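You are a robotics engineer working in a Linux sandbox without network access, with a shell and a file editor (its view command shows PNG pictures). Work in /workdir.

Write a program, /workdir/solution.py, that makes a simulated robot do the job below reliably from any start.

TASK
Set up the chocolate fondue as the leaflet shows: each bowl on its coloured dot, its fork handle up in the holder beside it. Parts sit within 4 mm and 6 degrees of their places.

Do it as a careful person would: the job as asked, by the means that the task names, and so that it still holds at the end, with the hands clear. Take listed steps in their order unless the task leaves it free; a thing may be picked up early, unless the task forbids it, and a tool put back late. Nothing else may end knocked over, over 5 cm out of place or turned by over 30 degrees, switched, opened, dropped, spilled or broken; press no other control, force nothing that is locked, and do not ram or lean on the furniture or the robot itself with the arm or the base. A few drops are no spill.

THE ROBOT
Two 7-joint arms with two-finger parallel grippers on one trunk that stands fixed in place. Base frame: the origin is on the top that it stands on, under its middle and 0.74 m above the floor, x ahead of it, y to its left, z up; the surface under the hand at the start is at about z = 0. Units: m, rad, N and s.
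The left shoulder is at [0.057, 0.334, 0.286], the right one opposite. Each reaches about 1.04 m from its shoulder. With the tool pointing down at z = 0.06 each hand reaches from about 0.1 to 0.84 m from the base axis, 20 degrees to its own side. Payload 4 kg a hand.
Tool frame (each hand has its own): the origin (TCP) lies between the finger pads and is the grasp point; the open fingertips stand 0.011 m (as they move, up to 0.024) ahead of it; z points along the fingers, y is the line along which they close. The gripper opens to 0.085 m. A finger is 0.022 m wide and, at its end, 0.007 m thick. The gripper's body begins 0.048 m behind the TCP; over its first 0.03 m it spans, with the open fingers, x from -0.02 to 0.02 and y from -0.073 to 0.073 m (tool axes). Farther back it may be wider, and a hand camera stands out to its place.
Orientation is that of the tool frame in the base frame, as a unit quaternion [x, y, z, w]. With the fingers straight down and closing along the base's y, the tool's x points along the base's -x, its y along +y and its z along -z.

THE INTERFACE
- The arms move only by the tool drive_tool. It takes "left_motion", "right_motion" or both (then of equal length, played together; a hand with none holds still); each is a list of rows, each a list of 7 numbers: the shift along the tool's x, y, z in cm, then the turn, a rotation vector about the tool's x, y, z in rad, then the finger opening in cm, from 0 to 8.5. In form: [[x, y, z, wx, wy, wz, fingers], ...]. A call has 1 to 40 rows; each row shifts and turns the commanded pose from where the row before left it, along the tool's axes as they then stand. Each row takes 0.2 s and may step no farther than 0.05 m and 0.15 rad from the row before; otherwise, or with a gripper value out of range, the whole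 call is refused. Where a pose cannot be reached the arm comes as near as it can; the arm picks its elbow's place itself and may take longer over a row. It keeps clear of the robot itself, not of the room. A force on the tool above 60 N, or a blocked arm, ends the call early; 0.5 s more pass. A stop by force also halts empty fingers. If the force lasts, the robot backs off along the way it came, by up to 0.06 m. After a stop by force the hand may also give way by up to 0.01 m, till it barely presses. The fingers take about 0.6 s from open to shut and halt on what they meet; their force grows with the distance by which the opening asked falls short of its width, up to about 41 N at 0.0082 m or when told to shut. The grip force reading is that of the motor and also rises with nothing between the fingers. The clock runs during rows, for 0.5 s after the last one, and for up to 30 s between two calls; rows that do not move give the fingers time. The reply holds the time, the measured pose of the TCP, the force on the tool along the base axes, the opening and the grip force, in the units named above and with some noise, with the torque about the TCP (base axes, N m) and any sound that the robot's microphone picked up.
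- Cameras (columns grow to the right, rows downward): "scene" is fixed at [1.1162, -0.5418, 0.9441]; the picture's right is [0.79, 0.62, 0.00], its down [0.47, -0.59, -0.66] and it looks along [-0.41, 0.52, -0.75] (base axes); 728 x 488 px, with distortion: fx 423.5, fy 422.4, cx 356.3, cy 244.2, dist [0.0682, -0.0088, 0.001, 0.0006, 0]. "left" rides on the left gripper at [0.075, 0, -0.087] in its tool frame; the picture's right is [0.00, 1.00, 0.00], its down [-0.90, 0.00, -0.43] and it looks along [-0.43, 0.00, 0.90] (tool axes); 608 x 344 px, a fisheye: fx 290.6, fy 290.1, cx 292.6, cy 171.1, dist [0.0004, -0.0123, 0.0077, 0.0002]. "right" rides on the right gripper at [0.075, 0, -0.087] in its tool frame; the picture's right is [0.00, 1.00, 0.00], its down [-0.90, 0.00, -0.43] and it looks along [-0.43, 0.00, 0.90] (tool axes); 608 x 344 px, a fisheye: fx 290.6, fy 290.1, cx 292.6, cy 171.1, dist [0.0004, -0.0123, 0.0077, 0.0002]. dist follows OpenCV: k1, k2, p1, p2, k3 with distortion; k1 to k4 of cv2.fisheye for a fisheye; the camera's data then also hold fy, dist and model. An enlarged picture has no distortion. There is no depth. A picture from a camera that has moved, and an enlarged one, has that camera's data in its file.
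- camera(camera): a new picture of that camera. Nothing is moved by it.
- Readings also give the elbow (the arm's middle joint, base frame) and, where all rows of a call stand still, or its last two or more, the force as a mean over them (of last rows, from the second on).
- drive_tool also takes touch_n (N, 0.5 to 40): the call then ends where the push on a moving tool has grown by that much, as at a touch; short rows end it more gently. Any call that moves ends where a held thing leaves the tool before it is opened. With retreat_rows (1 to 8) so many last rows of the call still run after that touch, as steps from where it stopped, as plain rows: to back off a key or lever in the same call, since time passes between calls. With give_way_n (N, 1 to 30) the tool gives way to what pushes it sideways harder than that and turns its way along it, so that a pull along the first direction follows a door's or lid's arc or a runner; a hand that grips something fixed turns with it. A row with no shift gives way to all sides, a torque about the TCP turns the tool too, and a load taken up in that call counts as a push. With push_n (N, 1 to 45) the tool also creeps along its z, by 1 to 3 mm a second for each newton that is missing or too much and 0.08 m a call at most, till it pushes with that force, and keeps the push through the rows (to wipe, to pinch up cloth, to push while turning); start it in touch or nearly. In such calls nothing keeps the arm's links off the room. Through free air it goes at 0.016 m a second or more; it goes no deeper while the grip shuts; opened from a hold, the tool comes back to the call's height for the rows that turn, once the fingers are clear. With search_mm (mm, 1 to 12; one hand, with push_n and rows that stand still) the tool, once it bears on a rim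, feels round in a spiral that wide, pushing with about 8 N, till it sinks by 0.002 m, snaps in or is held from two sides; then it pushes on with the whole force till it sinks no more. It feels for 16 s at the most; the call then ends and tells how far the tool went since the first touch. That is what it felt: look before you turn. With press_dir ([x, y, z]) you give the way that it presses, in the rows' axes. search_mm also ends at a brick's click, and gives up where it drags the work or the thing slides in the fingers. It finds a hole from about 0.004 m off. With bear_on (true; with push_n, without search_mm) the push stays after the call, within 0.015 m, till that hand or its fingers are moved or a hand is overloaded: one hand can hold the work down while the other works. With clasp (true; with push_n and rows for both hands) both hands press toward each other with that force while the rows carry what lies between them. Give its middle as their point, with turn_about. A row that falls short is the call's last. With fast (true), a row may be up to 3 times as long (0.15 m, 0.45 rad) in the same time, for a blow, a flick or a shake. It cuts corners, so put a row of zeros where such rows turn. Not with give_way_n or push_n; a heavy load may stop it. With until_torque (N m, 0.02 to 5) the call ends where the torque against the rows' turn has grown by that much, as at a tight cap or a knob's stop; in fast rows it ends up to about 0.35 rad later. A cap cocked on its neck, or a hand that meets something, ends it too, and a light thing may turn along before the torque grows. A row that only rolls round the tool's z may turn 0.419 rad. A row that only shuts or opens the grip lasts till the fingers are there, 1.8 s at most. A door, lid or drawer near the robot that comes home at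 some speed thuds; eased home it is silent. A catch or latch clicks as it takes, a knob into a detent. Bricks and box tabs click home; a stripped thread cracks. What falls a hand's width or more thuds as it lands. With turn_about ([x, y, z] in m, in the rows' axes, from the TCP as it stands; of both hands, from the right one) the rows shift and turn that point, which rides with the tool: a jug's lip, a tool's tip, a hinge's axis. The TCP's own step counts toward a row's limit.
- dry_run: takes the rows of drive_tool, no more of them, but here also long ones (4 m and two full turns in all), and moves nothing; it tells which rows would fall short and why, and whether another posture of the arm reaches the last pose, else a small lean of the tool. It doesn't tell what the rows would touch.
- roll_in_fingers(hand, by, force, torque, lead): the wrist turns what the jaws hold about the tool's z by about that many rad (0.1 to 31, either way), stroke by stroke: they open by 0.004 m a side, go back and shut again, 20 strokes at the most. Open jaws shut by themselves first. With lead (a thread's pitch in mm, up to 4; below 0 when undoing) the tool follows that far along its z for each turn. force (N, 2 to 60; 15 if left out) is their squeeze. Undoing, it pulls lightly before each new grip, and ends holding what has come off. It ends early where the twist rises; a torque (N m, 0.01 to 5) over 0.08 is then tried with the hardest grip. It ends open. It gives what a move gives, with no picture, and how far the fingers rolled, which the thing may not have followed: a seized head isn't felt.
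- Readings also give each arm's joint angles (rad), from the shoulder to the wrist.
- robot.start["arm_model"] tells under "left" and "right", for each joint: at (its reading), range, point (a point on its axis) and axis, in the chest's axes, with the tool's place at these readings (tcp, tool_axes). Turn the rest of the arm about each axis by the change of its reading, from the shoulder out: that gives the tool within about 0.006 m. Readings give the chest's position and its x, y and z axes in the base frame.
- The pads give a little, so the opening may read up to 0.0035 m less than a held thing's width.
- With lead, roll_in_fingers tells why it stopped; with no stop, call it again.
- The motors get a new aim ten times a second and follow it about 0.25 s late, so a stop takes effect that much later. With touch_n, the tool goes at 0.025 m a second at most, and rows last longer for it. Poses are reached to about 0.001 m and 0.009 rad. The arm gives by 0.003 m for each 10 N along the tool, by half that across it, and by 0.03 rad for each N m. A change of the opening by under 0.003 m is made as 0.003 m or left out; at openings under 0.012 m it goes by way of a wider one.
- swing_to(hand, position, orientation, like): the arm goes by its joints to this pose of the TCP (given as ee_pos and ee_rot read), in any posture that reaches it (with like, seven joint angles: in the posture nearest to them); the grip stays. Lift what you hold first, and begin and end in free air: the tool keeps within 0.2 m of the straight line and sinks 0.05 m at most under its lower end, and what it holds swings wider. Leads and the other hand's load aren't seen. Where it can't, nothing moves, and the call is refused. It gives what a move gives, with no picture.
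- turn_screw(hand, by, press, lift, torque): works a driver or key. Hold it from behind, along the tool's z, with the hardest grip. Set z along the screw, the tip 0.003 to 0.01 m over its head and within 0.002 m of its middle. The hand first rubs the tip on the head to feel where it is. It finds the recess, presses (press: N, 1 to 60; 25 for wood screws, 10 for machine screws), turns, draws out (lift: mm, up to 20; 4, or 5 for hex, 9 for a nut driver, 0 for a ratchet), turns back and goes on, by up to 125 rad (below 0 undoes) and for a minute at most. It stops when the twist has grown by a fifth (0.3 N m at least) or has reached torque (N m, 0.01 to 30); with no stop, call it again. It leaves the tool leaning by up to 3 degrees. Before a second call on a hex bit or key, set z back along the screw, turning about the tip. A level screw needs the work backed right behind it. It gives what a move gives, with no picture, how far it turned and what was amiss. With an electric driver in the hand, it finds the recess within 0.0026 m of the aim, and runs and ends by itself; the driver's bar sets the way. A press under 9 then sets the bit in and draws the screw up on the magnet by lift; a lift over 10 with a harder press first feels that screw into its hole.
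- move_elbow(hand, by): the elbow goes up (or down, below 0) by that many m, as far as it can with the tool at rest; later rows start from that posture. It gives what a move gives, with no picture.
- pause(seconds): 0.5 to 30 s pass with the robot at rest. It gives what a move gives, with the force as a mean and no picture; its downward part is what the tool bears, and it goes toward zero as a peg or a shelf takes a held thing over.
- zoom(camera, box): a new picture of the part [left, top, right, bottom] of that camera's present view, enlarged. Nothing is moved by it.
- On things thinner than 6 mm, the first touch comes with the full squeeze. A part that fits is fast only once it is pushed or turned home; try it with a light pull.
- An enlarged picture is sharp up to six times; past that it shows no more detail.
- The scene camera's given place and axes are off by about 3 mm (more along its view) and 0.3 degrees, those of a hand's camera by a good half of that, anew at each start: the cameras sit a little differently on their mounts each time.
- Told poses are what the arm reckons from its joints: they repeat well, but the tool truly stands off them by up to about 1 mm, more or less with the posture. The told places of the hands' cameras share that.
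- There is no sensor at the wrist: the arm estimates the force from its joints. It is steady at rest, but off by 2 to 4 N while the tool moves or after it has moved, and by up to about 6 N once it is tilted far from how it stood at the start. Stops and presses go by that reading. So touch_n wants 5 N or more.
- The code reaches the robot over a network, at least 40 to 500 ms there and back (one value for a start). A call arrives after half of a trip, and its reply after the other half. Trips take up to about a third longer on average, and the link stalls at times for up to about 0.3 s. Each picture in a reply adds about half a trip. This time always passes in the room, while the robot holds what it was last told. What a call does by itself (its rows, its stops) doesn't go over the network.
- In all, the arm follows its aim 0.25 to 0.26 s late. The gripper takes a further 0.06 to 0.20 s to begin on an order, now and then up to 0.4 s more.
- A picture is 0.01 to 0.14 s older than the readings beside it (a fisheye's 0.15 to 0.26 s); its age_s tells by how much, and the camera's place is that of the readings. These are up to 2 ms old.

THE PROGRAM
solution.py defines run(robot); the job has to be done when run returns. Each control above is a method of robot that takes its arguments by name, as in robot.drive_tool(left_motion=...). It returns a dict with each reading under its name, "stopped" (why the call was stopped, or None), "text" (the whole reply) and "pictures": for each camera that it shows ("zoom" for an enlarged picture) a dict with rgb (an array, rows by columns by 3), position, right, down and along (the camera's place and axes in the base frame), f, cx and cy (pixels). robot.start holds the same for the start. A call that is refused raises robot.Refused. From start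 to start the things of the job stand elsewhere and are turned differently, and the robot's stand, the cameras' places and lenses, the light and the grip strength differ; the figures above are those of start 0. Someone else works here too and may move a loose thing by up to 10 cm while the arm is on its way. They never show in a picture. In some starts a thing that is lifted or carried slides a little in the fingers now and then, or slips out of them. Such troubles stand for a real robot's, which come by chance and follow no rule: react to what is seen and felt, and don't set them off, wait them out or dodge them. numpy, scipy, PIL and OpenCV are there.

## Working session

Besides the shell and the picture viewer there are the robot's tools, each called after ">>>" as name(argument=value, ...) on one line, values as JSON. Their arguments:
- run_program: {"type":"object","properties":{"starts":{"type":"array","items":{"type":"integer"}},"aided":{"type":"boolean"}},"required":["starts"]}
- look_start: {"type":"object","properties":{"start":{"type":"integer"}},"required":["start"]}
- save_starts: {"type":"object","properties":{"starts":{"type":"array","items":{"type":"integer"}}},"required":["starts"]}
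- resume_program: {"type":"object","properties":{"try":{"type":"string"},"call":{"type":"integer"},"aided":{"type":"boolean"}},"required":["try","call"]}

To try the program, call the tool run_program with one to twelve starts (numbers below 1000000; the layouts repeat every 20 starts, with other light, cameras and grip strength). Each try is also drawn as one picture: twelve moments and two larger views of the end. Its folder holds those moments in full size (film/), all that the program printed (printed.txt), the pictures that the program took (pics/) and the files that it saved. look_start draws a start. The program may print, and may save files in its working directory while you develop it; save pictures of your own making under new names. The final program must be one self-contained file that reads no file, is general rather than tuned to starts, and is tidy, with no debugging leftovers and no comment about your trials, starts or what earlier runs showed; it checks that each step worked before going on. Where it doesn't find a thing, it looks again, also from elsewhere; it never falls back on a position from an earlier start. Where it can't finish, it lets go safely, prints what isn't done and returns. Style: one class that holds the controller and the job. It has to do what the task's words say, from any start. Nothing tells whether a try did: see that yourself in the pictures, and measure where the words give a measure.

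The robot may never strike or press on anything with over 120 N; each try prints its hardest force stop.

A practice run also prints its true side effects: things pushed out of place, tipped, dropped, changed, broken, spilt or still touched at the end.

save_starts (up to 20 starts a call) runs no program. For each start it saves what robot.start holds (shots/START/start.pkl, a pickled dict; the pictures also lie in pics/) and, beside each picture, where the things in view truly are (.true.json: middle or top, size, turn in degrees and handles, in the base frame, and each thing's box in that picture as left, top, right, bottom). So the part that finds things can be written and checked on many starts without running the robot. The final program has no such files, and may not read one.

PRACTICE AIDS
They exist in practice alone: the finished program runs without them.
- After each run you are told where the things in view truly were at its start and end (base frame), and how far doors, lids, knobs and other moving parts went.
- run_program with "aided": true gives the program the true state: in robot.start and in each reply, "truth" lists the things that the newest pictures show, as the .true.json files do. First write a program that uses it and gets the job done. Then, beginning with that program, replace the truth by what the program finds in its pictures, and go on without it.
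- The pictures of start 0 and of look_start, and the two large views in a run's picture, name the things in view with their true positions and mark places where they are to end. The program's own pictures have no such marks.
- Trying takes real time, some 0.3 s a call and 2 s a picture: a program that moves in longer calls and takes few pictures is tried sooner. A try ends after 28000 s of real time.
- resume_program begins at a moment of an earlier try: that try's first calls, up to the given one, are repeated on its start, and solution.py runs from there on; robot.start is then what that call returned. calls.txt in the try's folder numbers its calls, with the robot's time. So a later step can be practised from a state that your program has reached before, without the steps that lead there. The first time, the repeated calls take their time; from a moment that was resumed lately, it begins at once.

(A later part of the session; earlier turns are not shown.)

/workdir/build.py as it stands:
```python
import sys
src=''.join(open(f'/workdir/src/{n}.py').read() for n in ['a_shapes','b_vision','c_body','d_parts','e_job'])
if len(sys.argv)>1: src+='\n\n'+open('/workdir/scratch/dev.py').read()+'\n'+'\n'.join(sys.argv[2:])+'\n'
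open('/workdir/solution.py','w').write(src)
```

```bash
cd /workdir && cat scratch/kin.py | head -150; OMP_NUM_THREADS=1 timeout 560 python3 scratch/kin.py 2>&1 | tail -30
```

```text
"""kinematic dry harness: python3 kin.py START [v]"""
import sys,json,pickle,time
exec(''.join(open(f'/workdir/src/{n}.py').read() for n in ['a_shapes','b_vision','c_body','d_parts','e_job']))
def layout(n):
    T=json.load(open(f'/workdir/shots/{n}/pics/000_scene.true.json'))['things']; P={}; k=0
    for t in T:
        nm=t['name']; c=np.array(t['centre']); yaw=np.radians(t['yaw']-90); z=t['foot_top_z'][0]
        if 'board' in nm: P['board']=rigid([*c[:2],0],[0,0,yaw])
        elif 'leg' in nm: k+=1; P[f'leg {k}']=rigid([*c[:2],z]); ly=yaw
        elif 'tealight' in nm: P['tealight']=rigid([*c[:2],z])
        elif 'ring' in nm: P['ring']=rigid([*c[:2],z],[0,0,yaw])@along(0,0.0073)
        elif 'fondue pot' in nm: P['pot']=rigid([*c[:2],z])
        elif 'bowl' in nm: P[nm.split()[0]+' bowl']=rigid([*c[:2],z])
        elif 'fondue fork' in nm: P[nm.split()[0]+' fork']=rigid(c,[0,0,yaw])@about(1,np.pi/2)@along(2,-0.0855); fy=yaw
    P['pot tray']=rigid([*np.mean([P[f'leg {i}'][:2,3] for i in (1,2,3)],0),0],[0,0,ly])@rigid([-.0775,-.059,0])
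    P['fork tray']=rigid([*np.mean([P[f][:2,3] for f in FORKS],0),0],[0,0,fy])@rigid([.088,.066,0])
    lf=[t for t in T if 'set leaflet' in t['name']]; rnd=np.random.default_rng(n+100*int(os.environ.get("SEED",0)))
    if lf and not os.environ.get("SEED"): F=rigid([*lf[0]['centre'][:2],0],[0,0,np.radians(lf[0]['yaw']-90)])
    else:
        b=P['board']; F=b@about(2,np.pi*(b[:3,0]@b[:3,3]<0))@rigid([rnd.uniform(-.28,-.235),rnd.uniform(-.1,.1) if n<20 else rnd.uniform(-.03,.03),0],[0,0,rnd.uniform(-.17,.17)])
    P['leaflet']=F@along(0,.0965)@LEAFLET_REST
    return P
import os; TIPS=int(os.environ.get("TIPS",0))
class R:
    class Refused(Exception): pass
class Kin(Fondue):
    def __init__(s,n,verbose=False):
        r=R(); r.start=pickle.load(open(f'/workdir/shots/{n}/start.pkl','rb')); super().__init__(r); s.true=layout(n); s.rows=0; s.v=verbose; s.notes=[]; s.carried={}
        for h in HANDS: s.tool[h]=forward(s.arm[h],s.angles[h][None])[0][0]
    def log(s,*a):
        if s.v: print(*a)
    def drive(s,hand,path,**o):
        name=s.held[hand]; stop=None; t0=s.tool[hand]
        if name and o.get('touch_n'):
            floor=(s.place_of(name)[0] if length((path[-1]@s.grasp[name])[:2,3]-s.place_of(name)[0][:2,3])<.01 else s.source[name])[2,3]
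            low=(path@s.grasp[name])[:,2,3]<floor
            if low.any(): i=np.argmax(low); path=path[:i+1].copy(); path[-1,2,3]+=floor-(path[-1]@s.grasp[name])[2,3]; stop='touch'
        tr=follow(s.arm[hand],s.angles[hand],path,0.0); s.rows+=len(path)+3
        if tr is None: s.notes.append(f'CANNOT FOLLOW {hand} {name} {np.round(path[-1][:3,3],3)} {np.round(s.angles[hand],2)}'); tr=[s.angles[hand]]
        s.angles[hand]=tr[-1]; s.tool[hand]=path[-1]
        s.width[hand]=s.opening[hand] if not name else PARTS[name]['width']
        if s.gripping and s.opening[hand]==PARTS[s.gripping]['squeeze']: s.width[hand]=PARTS[s.gripping]['width']
        st=apart(np.concatenate([t0[None],path[:-1]]),path)
        if st[0].max()>.05 or st[1].max()>.15: s.notes.append(f'STEP {st[0].max():.3f} {st[1].max():.3f}')
        if name and len(path)==1 and path[0][2,3]<t0[2,3]-.001: s.tool[hand]=t0
        if name: s.true[name]=s.held_pose(hand); s.carried[name]=max(s.carried.get(name,0),(path@s.grasp[name])[:,2,3].max())
        if len(path)>8: s.log('   drive',hand,len(path),np.round(path[-1][:3,3],3),np.round(tr[-1],1))
        return stop
    def swing_through(s,hand,steps):
        arm=s.arm[hand]; name=s.held[hand]; tr=trace(arm,s.angles[hand],[steps]); P=forward(arm,tr)[0]
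        if slack(arm,steps).min()<0.05: s.notes.append('SWING LIMIT')
        s.rows+=5*(len(steps)*.85+abs(np.diff(tr,axis=0)).max(1).sum()/.36); s.angles[hand]=steps[-1]; s.tool[hand]=P[-1]; s.swings+=1
        if name: s.true[name]=s.held_pose(hand); s.carried[name]=max(s.carried.get(name,0),(P@s.grasp[name])[:,2,3].max())
        s.log('   swing',hand,len(steps),np.round(P[::7,:3,3],2).tolist(),np.round(tr[-1],1))
    gripping=None; swings=0
    def take(s,name):
        s.gripping=name; s.log('PICK',name)
        try: return super().take(name)
        finally: s.gripping=None
    def raise_elbow(s,hand):
        if abs(s.angles[hand][2])<=.5: return
        arm=s.arm[hand]; q=s.angles[hand].copy()
        for _ in range(150):
            tool,pts,ax=(p[0] for p in forward(arm,q[None])); J=np.c_[np.cross(ax,tool[:3,3]-pts),.3*ax]; n=np.linalg.svd(J.T)[2][-1]
            dz=sum(n[j]*np.cross(ax[j],pts[3]-pts[j])[2] for j in range(3))
            if abs(dz)<.01: break
            t=follow(arm,q+.02*np.sign(dz)*n,s.tool[hand][None])
            if t is None: break
            q=t[-1]
        s.angles[hand]=q; s.rows+=10; s.log('   elbow',hand,np.round(q,1))
    def picture(s,hand,point=None,radius=None): return dict(hand=hand,pose=s.tool[hand]@s.mount[hand])
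    def measure(s,name,views,guess,spread,pivot=None): return dict(pose=s.true[name],edge=.9,paint=.9,shown=.9,score=1.3)
    def spot(s,name,views,point,astray=True):
        if abs(middle_of(SHAPES[name],s.true[name])-point)[:2].max()>.22: return False
        if name=='board': s.move_board(s.true[name])
        s.pose[name]=s.true[name]; s.missed.discard(name); return True
    def route(s,hand,goal,room=ROOM,most_strain=1.0):
        r=super().route(hand,goal,room,most_strain)
        if r is not None and room==ROOM and most_strain>1: s.notes.append(f'strained {hand} {s.held[hand]} {s.gripping}')
        if r is not None and room<ROOM: s.notes.append(f'tight {hand} {s.held[hand]} {s.gripping}')
        return r
    def take_way(s,hand,goals):
        r=super().take_way(hand,goals)
        if r is None: s.notes.append(f'noway {hand} {s.held[hand]} {len(goals)}')
        return r
    def tip(s,name):
        a=s.random.uniform(0,6.3); P=s.place_of(name)[0]; s.true[name]=P@about(2,a)@along(0,-.002)@about(1,.122) if s.rightings[name]<TIPS else P
    def stand_fork(s,hand,name,goal):
        super().stand_fork(hand,name,goal); s.tip(name); s.hands+='%d'%round(np.degrees(np.arctan2(*goal[1::-1,2])))
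    def right_fork(s,name):
        s.log('RIGHT',name); h=super().right_fork(name); s.tip(name); s.hands+=h[0].upper(); return h
    def clearance(s,hand,poses,width=None,without=None): return super().clearance(hand,poses,width,without)
    def plan_pick(s,hand,name,room,most):
        r=super().plan_pick(hand,name,room,most)
        if r and most>4: s.notes.append(f'costly {hand} {name} {r[1]}')
        return r
    def put(s,hand,name):
        s.log('PUT',hand,name); s.hands=getattr(s,'hands','')+hand[0]; return super().put(hand,name)
def fit_mount(views,boards): return boards[0],np.eye(4)
def one(n,v=False):
    import io,contextlib
    t=time.time(); k=Kin(n,v); out=io.StringIO()
    with contextlib.redirect_stdout(sys.stdout if v else out): k.work()
    return f"{n} board {np.round(k.true['board'][:2,3],2)} {k.hands} sw {k.swings} sim {k.rows*.2:.0f}s cpu {time.time()-t:.0f}s top {[int(z*1000) for z in k.carried.values()]} {[l for l in out.getvalue().strip().splitlines() if "t stand in" not in l][-4:]} {k.notes[:8]}"
if __name__=='__main__':
    if len(sys.argv)>1: print(one(int(sys.argv[1]),len(sys.argv)>2))
    else:
        from multiprocessing import Pool
        for r in Pool().imap(one,[23,28]+[n for n in range(20) if n not in (3,8)]): print(r,flush=True)
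23 board [0.4  0.08] llrrrllllll-128l-128l-105l-120 sw 3 sim 720s cpu 27s top [60, 92, 121, 91, 133, 130, 160, 159, 90, 60, 334, 263, 192, 90] ['The fondue is set up.'] []
28 board [0.4  0.09] llrrrllllll-127l-127l-104l-119 sw 6 sim 751s cpu 27s top [60, 62, 61, 92, 133, 130, 160, 159, 90, 60, 234, 264, 101, 90] ['The fondue is set up.'] []
0 board [ 0.55 -0.01] rrrrrrlllll-94l-79l-79l-94 sw 6 sim 734s cpu 23s top [60, 61, 61, 91, 133, 130, 160, 159, 90, 60, 293, 333, 192, 233] ['The fondue is set up.'] []
1 board [ 0.48 -0.01] rrrrrrlllll-98l-90l-83l-120 sw 6 sim 732s cpu 24s top [60, 62, 62, 92, 133, 130, 160, 160, 90, 60, 294, 334, 192, 197] ['The fondue is set up.'] []
2 board [0.5  0.04] rrrrrrlllll-100l-100l-92l-122 sw 3 sim 685s cpu 22s top [60, 62, 92, 92, 133, 130, 160, 160, 90, 60, 335, 235, 193, 193] ['The fondue is set up.'] []
4 board [0.5  0.04] rrrrrrlllll-103l-88l-73l-95 sw 6 sim 720s cpu 23s top [60, 62, 92, 62, 133, 130, 160, 160, 90, 60, 336, 333, 192, 90] ['The fondue is set up.'] []
5 board [ 0.47 -0.  ] rrrrrrlllll-102l-94l-79l-124 sw 6 sim 718s cpu 27s top [60, 62, 62, 92, 133, 130, 160, 160, 90, 60, 334, 334, 193, 228] ['The fondue is set up.'] ['strained left green fork None']
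6 board [ 0.46 -0.  ] rrrrrrlllll-102l-94l-87l-109 sw 9 sim 744s cpu 28s top [60, 122, 122, 92, 133, 130, 160, 160, 90, 60, 336, 334, 90, 92] ['The fondue is set up.'] ['strained left green fork None']
7 board [0.53 0.04] rrrrrrlllll-96l-96l-88l-110 sw 2 sim 702s cpu 24s top [60, 122, 122, 122, 133, 130, 160, 160, 90, 60, 334, 264, 193, 193] ['The fondue is set up.'] ['tight left None None']
9 board [ 0.58 -0.  ] rrrrrrlllll-88l-88l-88l-103 sw 3 sim 699s cpu 21s top [60, 91, 122, 91, 133, 130, 160, 159, 90, 60, 334, 234, 193, 193] ['The fondue is set up.'] []
10 board [ 0.47 -0.01] rrrrrrlllll-99l-91l-84l-106 sw 6 sim 710s cpu 27s top [60, 122, 122, 92, 133, 130, 160, 160, 90, 60, 338, 334, 90, 348] ['The fondue is set up.'] ['strained left green fork None']
11 board [ 0.57 -0.01] rrrrrrlllll-91l-84l-54l-84 sw 9 sim 759s cpu 21s top [60, 62, 62, 91, 133, 130, 160, 160, 90, 60, 333, 333, 192, 192] ['The fondue is set up.'] []
12 board [ 0.48 -0.01] rrrrrrlllll-98l-90l-75l-120 sw 6 sim 739s cpu 23s top [60, 62, 62, 92, 133, 130, 160, 160, 90, 60, 334, 334, 193, 227] ['The fondue is set up.'] []
13 board [ 0.58 -0.01] rrrrrrlllll-90l-90l-83l-105 sw 2 sim 698s cpu 21s top [60, 62, 92, 92, 133, 130, 160, 159, 90, 60, 334, 90, 193, 91] ['The fondue is set up.'] []
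14 board [0.4  0.03] rrrrrrlllll-105l-98l-120l-112 sw 6 sim 709s cpu 25s top [60, 62, 62, 92, 133, 130, 160, 160, 90, 60, 294, 334, 100, 316] ['The fondue is set up.'] []
15 board [ 0.58 -0.01] rrrrrrlllll-90l-90l-83l-105 sw 4 sim 721s cpu 22s top [60, 122, 122, 92, 133, 130, 160, 159, 90, 60, 334, 234, 193, 193] ['The fondue is set up.'] []
16 board [ 0.48 -0.01] rrrrrrlllll-97l-89l-74l-119 sw 6 sim 721s cpu 25s top [60, 92, 122, 92, 133, 130, 160, 160, 90, 60, 294, 334, 193, 196] ['The fondue is set up.'] ['strained left green fork None']
17 board [0.51 0.04] rrrrrrlllll-99l-91l-69l-121 sw 6 sim 726s cpu 23s top [60, 62, 92, 92, 133, 130, 160, 160, 90, 60, 334, 334, 193, 257] ['The fondue is set up.'] []
18 board [ 0.58 -0.01] rrrrrrlllll-83l-83l-53l-105 sw 6 sim 746s cpu 27s top [60, 92, 122, 92, 132, 130, 160, 159, 90, 60, 334, 333, 192, 92] ['The fondue is set up.'] ['noway left None 6', 'noway left None 6']
19 board [ 0.58 -0.01] rrrrrrlllll-90l-98l-83l-106 sw 3 sim 690s cpu 23s top [60, 122, 122, 62, 132, 130, 60, 60, 159, 160, 334, 91, 233, 91] ['The fondue is set up.'] []
```

```bash
cd /workdir && rm -rf src_031 && cp -r src src_031 && python3 build.py dev "" && python3 -c "import ast;ast.parse(open('solution.py').read())"
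```

```text
(no output)
```

>>> run_program(starts=[23,28,43,48,307,311,318,319,300,302])

```text
start 23: the program ran to its end; ended at 1101 s after 471 calls; force stops 0; side effects: none; picture: runs/031_start23/film.png
truly, at the start (base frame, m): fondue board middle [0.403, 0.078, 0.032], turned 45.0 degrees; black leg middle [0.29, -0.219, 0.049], turned 46.0 degrees; black leg middle [0.322, -0.185, 0.049], turned 46.0 degrees; black leg middle [0.354, -0.15, 0.049], turned 46.0 degrees; pink tealight middle [0.138, -0.204, 0.013], turned 83.0 degrees; pot ring middle [0.235, -0.111, 0.01], turned 46.0 degrees; fondue pot middle [0.214, -0.283, 0.036], turned -152.0 degrees; red dip bowl middle [0.785, 0.275, 0.023], turned 38.0 degrees; red fondue fork middle [0.629, 0.242, 0.023], turned 39.0 degrees; green dip bowl middle [0.708, 0.269, 0.023], turned 38.0 degrees; green fondue fork middle [0.582, 0.205, 0.023], turned 39.0 degrees; yellow dip bowl middle [0.727, 0.348, 0.023], turned 38.0 degrees; yellow fondue fork middle [0.653, 0.261, 0.023], turned 39.0 degrees; blue dip bowl middle [0.65, 0.342, 0.023], turned 38.0 degrees; blue fondue fork middle [0.606, 0.224, 0.023], turned 39.0 degrees; pot tray middle [0.225, -0.174, 0.013], turned 47.0 degrees
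truly, at the end (base frame, m): fondue board middle [0.403, 0.078, 0.032], turned 45.0 degrees; black leg middle [0.389, 0.024, 0.062], turned 47.0 degrees; black leg middle [0.364, 0.117, 0.062], turned 46.0 degrees; black leg middle [0.457, 0.092, 0.062], turned 46.0 degrees; pink tealight middle [0.403, 0.078, 0.026], turned 95.0 degrees; pot ring middle [0.398, 0.083, 0.098], turned 45.0 degrees; fondue pot middle [0.404, 0.078, 0.105], turned -167.0 degrees; red dip bowl middle [0.352, -0.03, 0.036], turned 68.0 degrees; red fondue fork middle [0.406, -0.027, 0.104], turned -50.0 degrees; green dip bowl middle [0.296, 0.027, 0.036], turned -111.0 degrees; green fondue fork middle [0.298, 0.081, 0.104], turned -47.0 degrees; yellow dip bowl middle [0.453, 0.186, 0.036], turned 39.0 degrees; yellow fondue fork middle [0.396, 0.178, 0.104], turned -41.0 degrees; blue dip bowl middle [0.511, 0.128, 0.036], turned 38.0 degrees; blue fondue fork middle [0.505, 0.071, 0.104], turned -33.0 degrees; fondue set leaflet middle [0.219, 0.245, 0.133], turned 49.0 degrees
red fork: the red fork doesn't stand in its place
yellow fork: the yellow fork doesn't stand in its place
yellow fork: the yellow fork doesn't stand in its place
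The fondue is set up.

start 28: the program ran to its end; ended at 966 s after 432 calls; force stops 0; side effects: none; picture: runs/031_start28/film.png
truly, at the start (base frame, m): fondue board middle [0.398, 0.09, 0.032], turned 46.0 degrees; black leg middle [0.308, -0.242, 0.049], turned 46.0 degrees; black leg middle [0.341, -0.208, 0.049], turned 46.0 degrees; black leg middle [0.374, -0.174, 0.049], turned 46.0 degrees; pink tealight middle [0.158, -0.191, 0.013], turned -154.0 degrees; pot ring middle [0.255, -0.133, 0.01], turned 46.0 degrees; fondue pot middle [0.223, -0.281, 0.036], turned 46.0 degrees; red dip bowl middle [0.803, 0.254, 0.023], turned 41.0 degrees; red fondue fork middle [0.649, 0.213, 0.023], turned 42.0 degrees; green dip bowl middle [0.726, 0.244, 0.023], turned 41.0 degrees; green fondue fork middle [0.604, 0.174, 0.023], turned 42.0 degrees; yellow dip bowl middle [0.741, 0.324, 0.023], turned 41.0 degrees; yellow fondue fork middle [0.672, 0.233, 0.023], turned 42.0 degrees; blue dip bowl middle [0.665, 0.314, 0.023], turned 41.0 degrees; blue fondue fork middle [0.626, 0.194, 0.023], turned 42.0 degrees; fondue set leaflet middle [0.253, 0.276, 0.133], turned 42.0 degrees
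truly, at the end (base frame, m): fondue board middle [0.398, 0.09, 0.032], turned 46.0 degrees; black leg middle [0.384, 0.036, 0.062], turned 45.0 degrees; black leg middle [0.358, 0.129, 0.062], turned 46.0 degrees; black leg middle [0.451, 0.105, 0.062], turned 46.0 degrees; pink tealight middle [0.398, 0.09, 0.026], turned -168.0 degrees; pot ring middle [0.393, 0.095, 0.098], turned 45.0 degrees; fondue pot middle [0.397, 0.09, 0.105], turned 14.0 degrees; red dip bowl middle [0.348, -0.018, 0.036], turned 42.0 degrees; red fondue fork middle [0.401, -0.015, 0.104], turned -54.0 degrees; green dip bowl middle [0.291, 0.039, 0.036], turned 42.0 degrees; green fondue fork middle [0.293, 0.092, 0.104], turned -49.0 degrees; yellow dip bowl middle [0.447, 0.198, 0.036], turned 41.0 degrees; yellow fondue fork middle [0.391, 0.191, 0.104], turned -43.0 degrees; blue dip bowl middle [0.505, 0.142, 0.036], turned 27.0 degrees; blue fondue fork middle [0.503, 0.089, 0.104], turned -37.0 degrees; fondue set leaflet middle [0.253, 0.276, 0.133], turned 42.0 degrees
blue fork: the blue fork doesn't stand in its place
The fondue is set up.

start 43: the program ran to its end; ended at 963 s after 444 calls; force stops 0; side effects: none; picture: runs/031_start43/film.png
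truly, at the start (base frame, m): fondue board middle [0.403, 0.078, 0.032], turned 45.0 degrees; black leg middle [0.29, -0.219, 0.049], turned 46.0 degrees; black leg middle [0.322, -0.185, 0.049], turned 46.0 degrees; black leg middle [0.354, -0.15, 0.049], turned 46.0 degrees; pink tealight middle [0.138, -0.204, 0.013], turned 83.0 degrees; pot ring middle [0.235, -0.111, 0.01], turned 46.0 degrees; fondue pot middle [0.214, -0.283, 0.036], turned -152.0 degrees; red dip bowl middle [0.785, 0.275, 0.023], turned 38.0 degrees; red fondue fork middle [0.629, 0.242, 0.023], turned 39.0 degrees; green dip bowl middle [0.708, 0.269, 0.023], turned 38.0 degrees; green fondue fork middle [0.582, 0.205, 0.023], turned 39.0 degrees; yellow dip bowl middle [0.727, 0.348, 0.023], turned 38.0 degrees; yellow fondue fork middle [0.653, 0.261, 0.023], turned 39.0 degrees; blue dip bowl middle [0.65, 0.342, 0.023], turned 38.0 degrees; blue fondue fork middle [0.606, 0.224, 0.023], turned 39.0 degrees; fondue set leaflet middle [0.219, 0.246, 0.133], turned 48.0 degrees
truly, at the end (base frame, m): fondue board middle [0.403, 0.078, 0.032], turned 45.0 degrees; black leg middle [0.457, 0.092, 0.062], turned 44.0 degrees; black leg middle [0.389, 0.024, 0.062], turned 46.0 degrees; black leg middle [0.364, 0.117, 0.062], turned 45.0 degrees; pink tealight middle [0.403, 0.077, 0.026], turned 65.0 degrees; pot ring middle [0.398, 0.083, 0.098], turned 45.0 degrees; fondue pot middle [0.403, 0.079, 0.105], turned -166.0 degrees; red dip bowl middle [0.352, -0.031, 0.036], turned 68.0 degrees; red fondue fork middle [0.405, -0.028, 0.104], turned -50.0 degrees; green dip bowl middle [0.295, 0.027, 0.036], turned -112.0 degrees; green fondue fork middle [0.298, 0.08, 0.104], turned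 -44.0 degrees; yellow dip bowl middle [0.453, 0.185, 0.036], turned 38.0 degrees; yellow fondue fork middle [0.397, 0.179, 0.104], turned -40.0 degrees; blue dip bowl middle [0.511, 0.128, 0.036], turned 38.0 degrees; blue fondue fork middle [0.505, 0.071, 0.104], turned -31.0 degrees; fondue set leaflet middle [0.219, 0.246, 0.133], turned 48.0 degrees
The fondue is set up.

start 48: the program ran to its end; ended at 1001 s after 488 calls; force stops 0; side effects: none; picture: runs/031_start48/film.png
truly, at the start (base frame, m): fondue board middle [0.398, 0.09, 0.032], turned 46.0 degrees; black leg middle [0.308, -0.242, 0.049], turned 46.0 degrees; black leg middle [0.341, -0.208, 0.049], turned 46.0 degrees; black leg middle [0.374, -0.174, 0.049], turned 46.0 degrees; pink tealight middle [0.158, -0.191, 0.013], turned -154.0 degrees; pot ring middle [0.255, -0.133, 0.01], turned 46.0 degrees; fondue pot middle [0.223, -0.281, 0.036], turned 46.0 degrees; red dip bowl middle [0.803, 0.254, 0.023], turned 41.0 degrees; red fondue fork middle [0.649, 0.213, 0.023], turned 42.0 degrees; green dip bowl middle [0.726, 0.244, 0.023], turned 41.0 degrees; green fondue fork middle [0.604, 0.174, 0.023], turned 42.0 degrees; yellow dip bowl middle [0.741, 0.324, 0.023], turned 41.0 degrees; yellow fondue fork middle [0.672, 0.233, 0.023], turned 42.0 degrees; blue dip bowl middle [0.665, 0.314, 0.023], turned 41.0 degrees; blue fondue fork middle [0.626, 0.194, 0.023], turned 42.0 degrees; fondue set leaflet middle [0.253, 0.279, 0.133], turned 41.0 degrees
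truly, at the end (base frame, m): fondue board middle [0.398, 0.09, 0.032], turned 46.0 degrees; black leg middle [0.384, 0.037, 0.062], turned 46.0 degrees; black leg middle [0.451, 0.105, 0.062], turned 46.0 degrees; pink tealight middle [0.398, 0.09, 0.026], turned -154.0 degrees; pot ring middle [0.392, 0.096, 0.098], turned 46.0 degrees; fondue pot middle [0.398, 0.09, 0.105], turned 31.0 degrees; red dip bowl middle [0.348, -0.018, 0.036], turned 72.0 degrees; red fondue fork middle [0.401, -0.015, 0.104], turned -50.0 degrees; green dip bowl middle [0.291, 0.039, 0.036], turned -107.0 degrees; green fondue fork middle [0.292, 0.092, 0.104], turned -50.0 degrees; yellow dip bowl middle [0.448, 0.198, 0.036], turned 42.0 degrees; yellow fondue fork middle [0.395, 0.195, 0.104], turned -50.0 degrees; blue dip bowl middle [0.505, 0.143, 0.036], turned 42.0 degrees; blue fondue fork middle [0.5, 0.085, 0.104], turned -26.0 degrees; fondue set leaflet middle [0.253, 0.279, 0.133], turned 41.0 degrees; pot tray middle [0.244, -0.196, 0.013], turned 46.0 degrees
yellow fork: the yellow fork doesn't stand in its place
yellow fork: the yellow fork doesn't stand in its place
The fondue is set up.

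start 307: the program ran to its end; ended at 1211 s after 497 calls; force stops 0; side effects: none; picture: runs/031_start307/film.png
truly, at the start (base frame, m): fondue board middle [0.529, 0.039, 0.032], turned 92.0 degrees; black leg middle [0.644, -0.271, 0.049], turned 103.0 degrees; black leg middle [0.634, -0.225, 0.049], turned 103.0 degrees; black leg middle [0.624, -0.18, 0.049], turned 103.0 degrees; pink tealight middle [0.506, -0.359, 0.013], turned -5.0 degrees; pot ring middle [0.525, -0.257, 0.01], turned 103.0 degrees; fondue pot middle [0.631, -0.364, 0.036], turned 103.0 degrees; red dip bowl middle [0.659, 0.464, 0.023], turned 81.0 degrees; red fondue fork middle [0.566, 0.335, 0.023], turned 81.0 degrees; green dip bowl middle [0.606, 0.408, 0.023], turned 81.0 degrees; green fondue fork middle [0.556, 0.276, 0.023], turned 81.0 degrees; yellow dip bowl middle [0.567, 0.479, 0.023], turned 81.0 degrees; yellow fondue fork middle [0.571, 0.364, 0.023], turned 81.0 degrees; blue dip bowl middle [0.514, 0.423, 0.023], turned 81.0 degrees; blue fondue fork middle [0.561, 0.305, 0.023], turned 81.0 degrees; fondue set leaflet middle [0.258, 0.062, 0.133], turned 83.0 degrees
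truly, at the end (base frame, m): fondue board middle [0.478, 0.005, 0.032], turned 92.0 degrees; black leg middle [0.423, 0.003, 0.062], turned 104.0 degrees; black leg middle [0.508, -0.041, 0.062], turned 106.0 degrees; black leg middle [0.504, 0.054, 0.062], turned 104.0 degrees; pink tealight middle [0.479, 0.005, 0.026], turned -2.0 degrees; pot ring middle [0.471, 0.005, 0.098], turned 92.0 degrees; fondue pot middle [0.478, 0.005, 0.105], turned 120.0 degrees; red dip bowl middle [0.524, -0.105, 0.036], turned 52.0 degrees; red fondue fork middle [0.558, -0.06, 0.104], turned -33.0 degrees; green dip bowl middle [0.443, -0.108, 0.036], turned -67.0 degrees; green fondue fork middle [0.405, -0.07, 0.104], turned -13.0 degrees; yellow dip bowl middle [0.433, 0.115, 0.036], turned 98.0 degrees; yellow fondue fork middle [0.397, 0.07, 0.104], turned -43.0 degrees; blue dip bowl middle [0.514, 0.119, 0.036], turned -38.0 degrees; blue fondue fork middle [0.551, 0.075, 0.104], turned -3.0 degrees; toy boat middle [0.45, -0.5, 0.018], turned 160.0 degrees
getting ready: the board is not where it was
red fork: the red fork doesn't stand in its place
red fork: the red fork doesn't stand in its place
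red fork: the red fork doesn't stand in its place
The fondue is set up.

start 311: the program ran to its end; ended at 969 s after 428 calls; force stops 0; side effects: none; picture: runs/031_start311/film.png
truly, at the start (base frame, m): fondue board middle [0.566, -0.006, 0.032], turned 89.0 degrees; black leg middle [0.725, -0.315, 0.049], turned 88.0 degrees; black leg middle [0.727, -0.268, 0.049], turned 88.0 degrees; black leg middle [0.729, -0.221, 0.049], turned 88.0 degrees; pink tealight middle [0.582, -0.396, 0.013], turned 88.0 degrees; pot ring middle [0.613, -0.27, 0.01], turned 88.0 degrees; fondue pot middle [0.676, -0.406, 0.036], turned 4.0 degrees; red dip bowl middle [0.723, 0.423, 0.023], turned 86.0 degrees; red fondue fork middle [0.642, 0.287, 0.023], turned 86.0 degrees; green dip bowl middle [0.676, 0.363, 0.023], turned 86.0 degrees; green fondue fork middle [0.638, 0.227, 0.023], turned 86.0 degrees; yellow dip bowl middle [0.631, 0.43, 0.023], turned 86.0 degrees; yellow fondue fork middle [0.645, 0.317, 0.023], turned 86.0 degrees; blue dip bowl middle [0.583, 0.37, 0.023], turned 86.0 degrees; blue fondue fork middle [0.64, 0.257, 0.023], turned 86.0 degrees; fondue set leaflet middle [0.295, -0.011, 0.133], turned 101.0 degrees
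truly, at the end (base frame, m): fondue board middle [0.566, -0.006, 0.032], turned 89.0 degrees; black leg middle [0.593, -0.055, 0.062], turned 87.0 degrees; black leg middle [0.595, 0.042, 0.062], turned 87.0 degrees; black leg middle [0.511, -0.005, 0.062], turned 87.0 degrees; pink tealight middle [0.566, -0.006, 0.026], turned 101.0 degrees; pot ring middle [0.559, -0.006, 0.098], turned 89.0 degrees; fondue pot middle [0.566, -0.006, 0.105], turned 19.0 degrees; red dip bowl middle [0.605, -0.119, 0.036], turned 70.0 degrees; red fondue fork middle [0.642, -0.075, 0.104], turned -19.0 degrees; green dip bowl middle [0.524, -0.117, 0.036], turned 85.0 degrees; green fondue fork middle [0.489, -0.077, 0.104], turned -6.0 degrees; yellow dip bowl middle [0.528, 0.107, 0.036], turned 55.0 degrees; yellow fondue fork middle [0.491, 0.062, 0.104], turned -6.0 degrees; blue dip bowl middle [0.608, 0.106, 0.036], turned 84.0 degrees; blue fondue fork middle [0.644, 0.06, 0.104], turned 17.0 degrees; toy boat middle [0.5, -0.55, 0.018], turned 160.0 degrees
red fork: the red fork doesn't stand in its place
The fondue is set up.

start 318: the program ran to its end; ended at 999 s after 464 calls; force stops 0; side effects: none; picture: runs/031_start318/film.png
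truly, at the start (base frame, m): fondue board middle [0.58, -0.01, 0.032], turned 90.0 degrees; black leg middle [0.672, -0.322, 0.049], turned 86.0 degrees; black leg middle [0.676, -0.276, 0.049], turned 86.0 degrees; black leg middle [0.679, -0.229, 0.049], turned 86.0 degrees; pink tealight middle [0.52, -0.371, 0.013], turned -178.0 degrees; pot ring middle [0.558, -0.254, 0.01], turned -68.0 degrees; fondue pot middle [0.633, -0.408, 0.036], turned 86.0 degrees; red dip bowl middle [0.675, 0.446, 0.023], turned 101.0 degrees; red fondue fork middle [0.634, 0.293, 0.023], turned 102.0 degrees; green dip bowl middle [0.646, 0.375, 0.023], turned 101.0 degrees; green fondue fork middle [0.646, 0.234, 0.023], turned 102.0 degrees; yellow dip bowl middle [0.584, 0.428, 0.023], turned 101.0 degrees; yellow fondue fork middle [0.628, 0.322, 0.023], turned 102.0 degrees; blue dip bowl middle [0.554, 0.357, 0.023], turned 101.0 degrees; blue fondue fork middle [0.64, 0.264, 0.023], turned 102.0 degrees; fondue set leaflet middle [0.322, 0.083, 0.133], turned 100.0 degrees
truly, at the end (base frame, m): fondue board middle [0.58, -0.01, 0.032], turned 90.0 degrees; black leg middle [0.524, -0.01, 0.062], turned 101.0 degrees; black leg middle [0.608, -0.058, 0.062], turned 85.0 degrees; black leg middle [0.608, 0.039, 0.062], turned 87.0 degrees; pink tealight middle [0.58, -0.009, 0.026], turned -177.0 degrees; pot ring middle [0.584, -0.003, 0.098], turned -30.0 degrees; fondue pot middle [0.581, -0.01, 0.105], turned 161.0 degrees; red dip bowl middle [0.621, -0.122, 0.036], turned 86.0 degrees; red fondue fork middle [0.657, -0.077, 0.104], turned -14.0 degrees; green dip bowl middle [0.541, -0.121, 0.036], turned 103.0 degrees; green fondue fork middle [0.504, -0.082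, 0.104], turned -5.0 degrees; yellow dip bowl middle [0.54, 0.103, 0.036], turned 72.0 degrees; yellow fondue fork middle [0.504, 0.057, 0.104], turned -5.0 degrees; blue dip bowl middle [0.62, 0.103, 0.036], turned 73.0 degrees; blue fondue fork middle [0.655, 0.063, 0.104], turned 24.0 degrees; toy boat middle [0.5, -0.55, 0.018], turned 160.0 degrees
red fork: the red fork doesn't stand in its place
blue fork: the blue fork doesn't stand in its place
yellow fork: the yellow fork doesn't stand in its place
The fondue is set up.

start 319: the program ran to its end; ended at 1038 s after 465 calls; force stops 0; side effects: none; picture: runs/031_start319/film.png
truly, at the start (base frame, m): fondue board middle [0.579, -0.009, 0.032], turned -98.0 degrees; black leg middle [0.717, -0.316, 0.049], turned 99.0 degrees; black leg middle [0.71, -0.27, 0.049], turned 99.0 degrees; black leg middle [0.702, -0.224, 0.049], turned 99.0 degrees; pink tealight middle [0.595, -0.394, 0.013], turned 140.0 degrees; pot ring middle [0.599, -0.295, 0.01], turned 99.0 degrees; fondue pot middle [0.699, -0.408, 0.036], turned 99.0 degrees; red dip bowl middle [0.683, 0.425, 0.023], turned 80.0 degrees; red fondue fork middle [0.59, 0.296, 0.023], turned 81.0 degrees; green dip bowl middle [0.63, 0.369, 0.023], turned 80.0 degrees; green fondue fork middle [0.58, 0.237, 0.023], turned 81.0 degrees; yellow dip bowl middle [0.591, 0.44, 0.023], turned 80.0 degrees; yellow fondue fork middle [0.595, 0.326, 0.023], turned 81.0 degrees; blue dip bowl middle [0.538, 0.385, 0.023], turned 80.0 degrees; blue fondue fork middle [0.585, 0.267, 0.023], turned 81.0 degrees; fondue set leaflet middle [0.341, -0.085, 0.133], turned 88.0 degrees
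truly, at the end (base frame, m): fondue board middle [0.579, -0.009, 0.032], turned -98.0 degrees; black leg middle [0.634, -0.017, 0.062], turned 107.0 degrees; black leg middle [0.559, 0.043, 0.062], turned 121.0 degrees; black leg middle [0.545, -0.052, 0.062], turned 105.0 degrees; pink tealight middle [0.58, -0.009, 0.026], turned 147.0 degrees; pot ring middle [0.574, -0.014, 0.098], turned 142.0 degrees; fondue pot middle [0.579, -0.01, 0.105], turned 107.0 degrees; red dip bowl middle [0.556, 0.108, 0.036], turned -108.0 degrees; red fondue fork middle [0.513, 0.07, 0.104], turned -32.0 degrees; green dip bowl middle [0.635, 0.097, 0.036], turned 101.0 degrees; green fondue fork middle [0.664, 0.047, 0.104], turned -7.0 degrees; yellow dip bowl middle [0.603, -0.125, 0.036], turned -108.0 degrees; yellow fondue fork middle [0.645, -0.086, 0.104], turned -13.0 degrees; blue dip bowl middle [0.523, -0.113, 0.036], turned 76.0 degrees; blue fondue fork middle [0.493, -0.07, 0.104], turned -9.0 degrees; toy boat middle [0.5, -0.55, 0.018], turned 160.0 degrees
blue bowl: the blue bowl slipped out
yellow fork: the yellow fork doesn't stand in its place
blue fork: the blue fork doesn't stand in its place
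green fork: the green fork doesn't stand in its place
green fork: the green fork doesn't stand in its place
The fondue is set up.

start 300: the program ran to its end; ended at 861 s after 422 calls; force stops 0; side effects: none; picture: runs/031_start300/film.png
truly, at the start (base frame, m): fondue board middle [0.55, -0.007, 0.032], turned 94.0 degrees; black leg middle [0.75, -0.308, 0.049], turned 92.0 degrees; black leg middle [0.749, -0.261, 0.049], turned 92.0 degrees; black leg middle [0.747, -0.214, 0.049], turned 92.0 degrees; pink tealight middle [0.614, -0.4, 0.013], turned 92.0 degrees; pot ring middle [0.635, -0.272, 0.01], turned 92.0 degrees; fondue pot middle [0.721, -0.397, 0.036], turned 92.0 degrees; red dip bowl middle [0.742, 0.414, 0.023], turned 81.0 degrees; red fondue fork middle [0.65, 0.285, 0.023], turned 82.0 degrees; green dip bowl middle [0.689, 0.358, 0.023], turned 81.0 degrees; green fondue fork middle [0.641, 0.225, 0.023], turned 82.0 degrees; yellow dip bowl middle [0.65, 0.429, 0.023], turned 81.0 degrees; yellow fondue fork middle [0.655, 0.314, 0.023], turned 82.0 degrees; blue dip bowl middle [0.597, 0.372, 0.023], turned 81.0 degrees; blue fondue fork middle [0.645, 0.255, 0.023], turned 82.0 degrees; fondue set leaflet middle [0.297, -0.069, 0.133], turned 93.0 degrees
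truly, at the end (base frame, m): fondue board middle [0.55, -0.007, 0.032], turned 94.0 degrees; black leg middle [0.495, -0.011, 0.062], turned 96.0 degrees; black leg middle [0.574, 0.043, 0.062], turned 96.0 degrees; black leg middle [0.581, -0.053, 0.062], turned 97.0 degrees; pink tealight middle [0.55, -0.007, 0.026], turned 82.0 degrees; pot ring middle [0.543, -0.007, 0.098], turned 94.0 degrees; fondue pot middle [0.551, -0.007, 0.105], turned 96.0 degrees; red dip bowl middle [0.599, -0.115, 0.036], turned 40.0 degrees; red fondue fork middle [0.631, -0.074, 0.104], turned -17.0 degrees; green dip bowl middle [0.519, -0.122, 0.036], turned 86.0 degrees; green fondue fork middle [0.48, -0.086, 0.104], turned -1.0 degrees; yellow dip bowl middle [0.502, 0.101, 0.036], turned 71.0 degrees; yellow fondue fork middle [0.467, 0.054, 0.104], turned -36.0 degrees; blue dip bowl middle [0.581, 0.108, 0.036], turned 85.0 degrees; blue fondue fork middle [0.621, 0.065, 0.104], turned 0.0 degrees; toy boat middle [0.5, -0.55, 0.018], turned 160.0 degrees
The fondue is set up.

start 302: the program ran to its end; ended at 1071 s after 499 calls; force stops 0; side effects: none; picture: runs/031_start302/film.png
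truly, at the start (base frame, m): fondue board middle [0.505, 0.036, 0.032], turned 88.0 degrees; black leg middle [0.668, -0.266, 0.049], turned 87.0 degrees; black leg middle [0.67, -0.219, 0.049], turned 87.0 degrees; black leg middle [0.673, -0.172, 0.049], turned 87.0 degrees; pink tealight middle [0.523, -0.345, 0.013], turned 87.0 degrees; pot ring middle [0.556, -0.22, 0.01], turned 87.0 degrees; fondue pot middle [0.63, -0.352, 0.036], turned 87.0 degrees; red dip bowl middle [0.643, 0.459, 0.023], turned 93.0 degrees; red fondue fork middle [0.58, 0.313, 0.023], turned 93.0 degrees; green dip bowl middle [0.604, 0.393, 0.023], turned 93.0 degrees; green fondue fork middle [0.583, 0.253, 0.023], turned 93.0 degrees; yellow dip bowl middle [0.55, 0.454, 0.023], turned 93.0 degrees; yellow fondue fork middle [0.579, 0.343, 0.023], turned 93.0 degrees; blue dip bowl middle [0.511, 0.388, 0.023], turned 93.0 degrees; blue fondue fork middle [0.582, 0.283, 0.023], turned 93.0 degrees; fondue set leaflet middle [0.261, 0.028, 0.133], turned 84.0 degrees
truly, at the end (base frame, m): fondue board middle [0.505, 0.036, 0.032], turned 88.0 degrees; black leg middle [0.449, 0.038, 0.062], turned 85.0 degrees; black leg middle [0.534, 0.083, 0.062], turned 85.0 degrees; black leg middle [0.531, -0.013, 0.062], turned 85.0 degrees; pink tealight middle [0.506, 0.036, 0.026], turned 86.0 degrees; pot ring middle [0.497, 0.036, 0.098], turned 88.0 degrees; fondue pot middle [0.505, 0.034, 0.105], turned 100.0 degrees; red dip bowl middle [0.541, -0.078, 0.036], turned 83.0 degrees; red fondue fork middle [0.577, -0.039, 0.104], turned -22.0 degrees; green dip bowl middle [0.461, -0.075, 0.036], turned -62.0 degrees; green fondue fork middle [0.425, -0.034, 0.104], turned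 -21.0 degrees; yellow dip bowl middle [0.468, 0.149, 0.036], turned 43.0 degrees; yellow fondue fork middle [0.433, 0.11, 0.104], turned -42.0 degrees; blue dip bowl middle [0.549, 0.146, 0.036], turned 75.0 degrees; blue fondue fork middle [0.583, 0.106, 0.104], turned -7.0 degrees; toy boat middle [0.45, -0.5, 0.018], turned 160.0 degrees
tealight: the tealight slipped out
green fork: the green fork doesn't stand in its place
blue fork: the blue fork doesn't stand in its place
blue fork: the blue fork doesn't stand in its place
yellow fork: the yellow fork doesn't stand in its place
The fondue is set up.
```

```bash
cd /workdir && cat scratch/score.py && python3 scratch/score.py <<'E'
23 403 78 45 352 -30 406 -27 296 27 298 81 453 186 396 178 511 128 505 71
28 398 90 46 348 -18 401 -15 291 39 293 92 447 198 391 191 505 142 503 89
43 403 78 45 352 -31 405 -28 295 27 298 80 453 185 397 179 511 128 505 71
48 398 90 46 348 -18 401 -15 291 39 292 92 448 198 395 195 505 143 500 85
307 478 5 92 524 -105 558 -60 443 -108 405 -70 433 115 397 70 514 119 551 75
311 566 -6 89 605 -119 642 -75 524 -117 489 -77 528 107 491 62 608 106 644 60
318 580 -10 90 621 -122 657 -77 541 -121 504 -82 540 103 504 57 620 103 655 63
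319 579 -9 -98 556 108 513 70 635 97 664 47 603 -125 645 -86 523 -113 493 -70
300 550 -7 94 599 -115 631 -74 519 -122 480 -86 502 101 467 54 581 108 621 65
302 505 36 88 541 -78 577 -39 461 -75 425 -34 468 149 433 110 549 146 583 106
E
python3 scratch/fk.py runs/031*
```

```text
"""lines: start  bx by yaw  then red,green,yellow,blue: bowl x y fork x y (mm)"""
import sys,numpy as np
D=np.array([(40,-112),(76,-70),(-40,-112),(-76,-70),(-40,112),(-76,70),(40,112),(76,70)])@[1,1j]
for l in sys.stdin:
    a=list(map(float,l.split()))
    if not a: continue
    p=np.reshape(a[4:],(-1,2))@[1,1j]-complex(*a[1:3]); y=np.radians(a[3]-90)
    fit=np.angle((p[::2]*D[::2].conj()).sum()*np.exp(-1j*y)); 
    e=abs(p-D*np.exp(1j*y)); e2=abs(p-D*np.exp(1j*(y+np.clip(fit,-.0087,.0087))))
    print(int(a[0]),'bowls',e2[::2].round(1),'forks',e[1::2].round(1),'with yaw from bowls',e2[1::2].round(1))
23 bowls [0.5 0.4 0.9 1.2] forks [2.2 2.2 4.3 3. ] with yaw from bowls [2.2 2.1 4.2 3.1]
28 bowls [0.1 0.9 0.9 0.1] forks [3.6 1.8 2.4 2.2] with yaw from bowls [2.9 2.1 2.8 2.9]
43 bowls [1.5 0.5 1.  1. ] forks [3.6 2.9 2.8 3. ] with yaw from bowls [3.6 2.9 2.8 3. ]
48 bowls [0.1 0.9 0.1 1.1] forks [3.6 2.7 3.6 2.9] with yaw from bowls [2.9 3.  2.9 2.1]
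307 bowls [1.2 0.6 0.2 1. ] forks [2.8 2.4 3.5 2.7] with yaw from bowls [1.9 1.8 2.6 3.2]
311 bowls [0.9 0.4 0.4 0.7] forks [2.6 2.3 3.3 2.8] with yaw from bowls [2.5 2.2 3.2 2.9]
318 bowls [0.6 1.3 1.2 0.9] forks [3.2 2.  3.  3.2] with yaw from bowls [2.9 1.8 2.8 2.9]
319 bowls [0.5 1.  0.9 1. ] forks [1.  2.7 2.9 2.5] with yaw from bowls [1.6 2.3 3.4 2.8]
300 bowls [0.6 0.2 0.8 0.2] forks [2.5 4.  4.2 3.1] with yaw from bowls [3.2 3.3 3.3 3.8]
302 bowls [0.7 0.5 0.9 0.6] forks [2.8 3.1 2.1 2.7] with yaw from bowls [2.9 3.1 2.2 2.6]
R 48 yellow foot   2.3  -0.3 | head  -1.9  -0.2 | mid  -9.3   0.1 | handle -18.6   0.6 e0.81
R 307 red    foot   2.1   0.2 | head  -1.9   0.2 | mid  -9.0   0.2 | handle -18.1   0.2 e0.82
R 307 red    foot   2.1   0.6 | head  -1.9   0.4 | mid  -8.9   0.1 | handle -17.8  -0.3 e0.81
R 319 yellow foot   0.8   0.5 | head   1.2   0.5 | mid   1.9   0.5 | handle   2.8   0.5 e0.76
R 311 red    foot   1.5   0.4 | head   1.8   0.3 | mid   2.3   0.2 | handle   3.0  -0.1 e0.83
R 307 red    foot   1.4   0.4 | head   1.7   0.4 | mid   2.4   0.3 | handle   3.2   0.2 e0.81
R 319 green  foot   0.9   0.1 | head   1.4   0.1 | mid   2.3   0.1 | handle   3.4   0.1 e0.84
R 302 yellow foot   1.5  -0.2 | head   1.9  -0.3 | mid   2.6  -0.5 | handle   3.4  -0.7 e0.75
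R 23 red    foot   1.8  -0.2 | head   2.2  -0.2 | mid   2.8  -0.3 | handle   3.5  -0.3 e0.79
R 318 red    foot   1.6   0.6 | head   2.0   0.5 | mid   2.8   0.5 | handle   3.8   0.5 e0.74
R 48 yellow foot   1.8  -0.0 | head   2.2  -0.0 | mid   2.9   0.1 | handle   3.8   0.1 e0.83
R 318 blue   foot   1.5   0.2 | head   2.0   0.2 | mid   2.8   0.1 | handle   3.8   0.1 e0.82
R 28 blue   foot   0.8  -0.6 | head   1.4  -0.5 | mid   2.5  -0.5 | handle   3.9  -0.4 e0.78
R 302 blue   foot   1.0   0.5 | head   1.6   0.5 | mid   2.8   0.6 | handle   4.2   0.8 e0.79
R 319 blue   foot   1.4  -0.2 | head   2.0  -0.1 | mid   3.1  -0.1 | handle   4.4   0.0 e0.83
R 302 green  foot   2.0  -0.0 | head   2.5   0.2 | mid   3.3   0.5 | handle   4.5   0.9 e0.67
R 318 yellow foot   1.5   0.3 | head   2.2   0.3 | mid   3.4   0.1 | handle   4.9  -0.0 e0.79
R 319 green  foot   2.3   1.0 | head   2.8   0.8 | mid   3.8   0.5 | handle   5.1   0.0 e0.83
R 23 yellow foot   1.3   0.3 | head   2.1   0.3 | mid   3.5   0.3 | handle   5.3   0.3 e0.84
R 302 blue   foot   1.8   0.5 | head   2.6   0.6 | mid   3.9   0.8 | handle   5.7   1.0 e0.74
R 23 yellow foot  -2.8  -0.0 | head   1.6  -0.6 | mid   9.1  -1.5 | handle  18.8  -2.7 e0.82
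S 318 yellow foot   2.2  -0.6 | head  -2.0  -0.8 | mid  -9.5  -1.3 | handle -19.1  -1.8 e0.77
S 319 blue   foot   2.3  -0.0 | head  -1.9  -0.0 | mid  -9.3  -0.0 | handle -18.7  -0.0 e0.80
S 23 red    foot   2.3   0.2 | head  -1.8  -0.2 | mid  -9.1  -1.0 | handle -18.3  -2.0 e0.78
S 302 blue   foot   2.3   1.1 | head  -1.4   1.0 | mid  -8.0   0.8 | handle -16.4   0.5 e0.76
S 302 green  foot   0.9  -0.2 | head   0.7   0.9 | mid   0.4   2.7 | handle  -0.1   5.0 e0.80
S 307 green  foot   1.2   0.4 | head   1.2   0.3 | mid   1.1   0.2 | handle   1.1  -0.1 e0.78
S 23 green  foot   2.2  -0.5 | head   2.1  -0.4 | mid   1.9  -0.2 | handle   1.6  -0.0 e0.78
S 311 red    foot   0.1   1.3 | head   0.4  -0.9 | mid   1.1  -4.9 | handle   1.9  -9.9 e0.79
S 43 blue   foot   0.9   0.0 | head   1.3   0.0 | mid   2.0   0.1 | handle   2.9   0.2 e0.77
S 311 green  foot   1.1   0.0 | head   1.5   0.1 | mid   2.3   0.1 | handle   3.2   0.3 e0.80
S 318 green  foot   1.1  -0.0 | head   1.6  -0.0 | mid   2.3  -0.0 | handle   3.4   0.0 e0.75
S 48 blue   foot   0.0  -0.2 | head   0.7  -0.1 | mid   1.9   0.0 | handle   3.4   0.2 e0.81
S 300 green  foot   1.1   0.0 | head   1.6   0.1 | mid   2.4   0.3 | handle   3.4   0.5 e0.72
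S 311 blue   foot   0.9  -0.4 | head   1.4  -0.3 | mid   2.3  -0.2 | handle   3.5   0.0 e0.84
S 28 green  foot   2.1   0.3 | head   2.4   0.4 | mid   2.9   0.4 | handle   3.6   0.4 e0.79
S 300 red    foot   1.0  -0.4 | head   1.6  -0.4 | mid   2.5  -0.2 | handle   3.6   0.0 e0.81
S 307 blue   foot   2.2   0.2 | head   2.5   0.2 | mid   3.0   0.4 | handle   3.6   0.5 e0.81
S 300 blue   foot   1.3   0.6 | head   1.7   0.6 | mid   2.6   0.8 | handle   3.7   0.9 e0.81
S 319 red    foot   0.6   1.5 | head   1.2   1.1 | mid   2.3   0.5 | handle   3.7  -0.3 e0.79
S 43 yellow foot   1.1   0.3 | head   1.7   0.3 | mid   2.6   0.3 | handle   3.8   0.2 e0.78
S 300 yellow foot   1.5  -0.4 | head   2.0  -0.3 | mid   2.8  -0.3 | handle   3.9  -0.2 e0.85
S 307 yellow foot   1.6  -0.3 | head   2.0  -0.3 | mid   2.8  -0.2 | handle   3.9  -0.2 e0.83
S 28 yellow foot   1.8   0.4 | head   2.3   0.4 | mid   3.1   0.5 | handle   4.1   0.5 e0.79
S 48 green  foot   1.8   0.6 | head   2.3   0.6 | mid   3.1   0.7 | handle   4.2   0.7 e0.77
S 302 red    foot   1.5   0.9 | head   2.1   0.9 | mid   3.0   0.8 | handle   4.2   0.7 e0.78
S 302 yellow foot   2.5  -1.2 | head   2.8  -1.1 | mid   3.5  -0.9 | handle   4.3  -0.6 e0.85
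S 48 red    foot   1.5  -0.4 | head   2.1  -0.4 | mid   3.1  -0.3 | handle   4.3  -0.2 e0.78
S 28 red    foot   1.5  -0.1 | head   2.1  -0.1 | mid   3.1  -0.1 | handle   4.4  -0.1 e0.81
S 23 blue   foot   1.3   0.3 | head   1.9   0.2 | mid   3.0  -0.0 | handle   4.4  -0.3 e0.81
S 43 green  foot   1.0   0.1 | head   1.8   0.2 | mid   3.0   0.4 | handle   4.7   0.6 e0.75
S 319 green  foot   2.8   0.4 | head   3.2   0.4 | mid   3.8   0.3 | handle   4.7   0.3 e0.83
S 319 yellow foot   2.1   0.3 | head   2.6   0.3 | mid   3.5   0.4 | handle   4.7   0.4 e0.83
S 311 yellow foot   1.4  -0.3 | head   2.2  -0.2 | mid   3.5  -0.2 | handle   5.1  -0.1 e0.80
S 43 red    foot   1.0   0.5 | head   1.8   0.6 | mid   3.3   0.7 | handle   5.2   0.9 e0.81
S 23 yellow foot   0.3   1.3 | head   1.3   1.0 | mid   3.1   0.5 | handle   5.3  -0.2 e0.73
S 48 yellow foot   1.9  -0.7 | head   2.7  -0.6 | mid   4.1  -0.5 | handle   5.8  -0.4 e0.78
S 318 red    foot   0.4   0.5 | head   1.7   0.3 | mid   4.0  -0.0 | handle   6.8  -0.5 e0.80
S 28 blue   foot   1.1  -0.0 | head   2.6  -0.2 | mid   5.0  -0.4 | handle   8.2  -0.8 e0.78
S 318 blue   foot  -2.3   0.1 | head   1.4   0.2 | mid   8.0   0.4 | handle  16.3   0.7 e0.76
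S 307 red    foot  -2.6   0.6 | head   1.4  -0.6 | mid   8.4  -2.7 | handle  17.3  -5.5 e0.77
```

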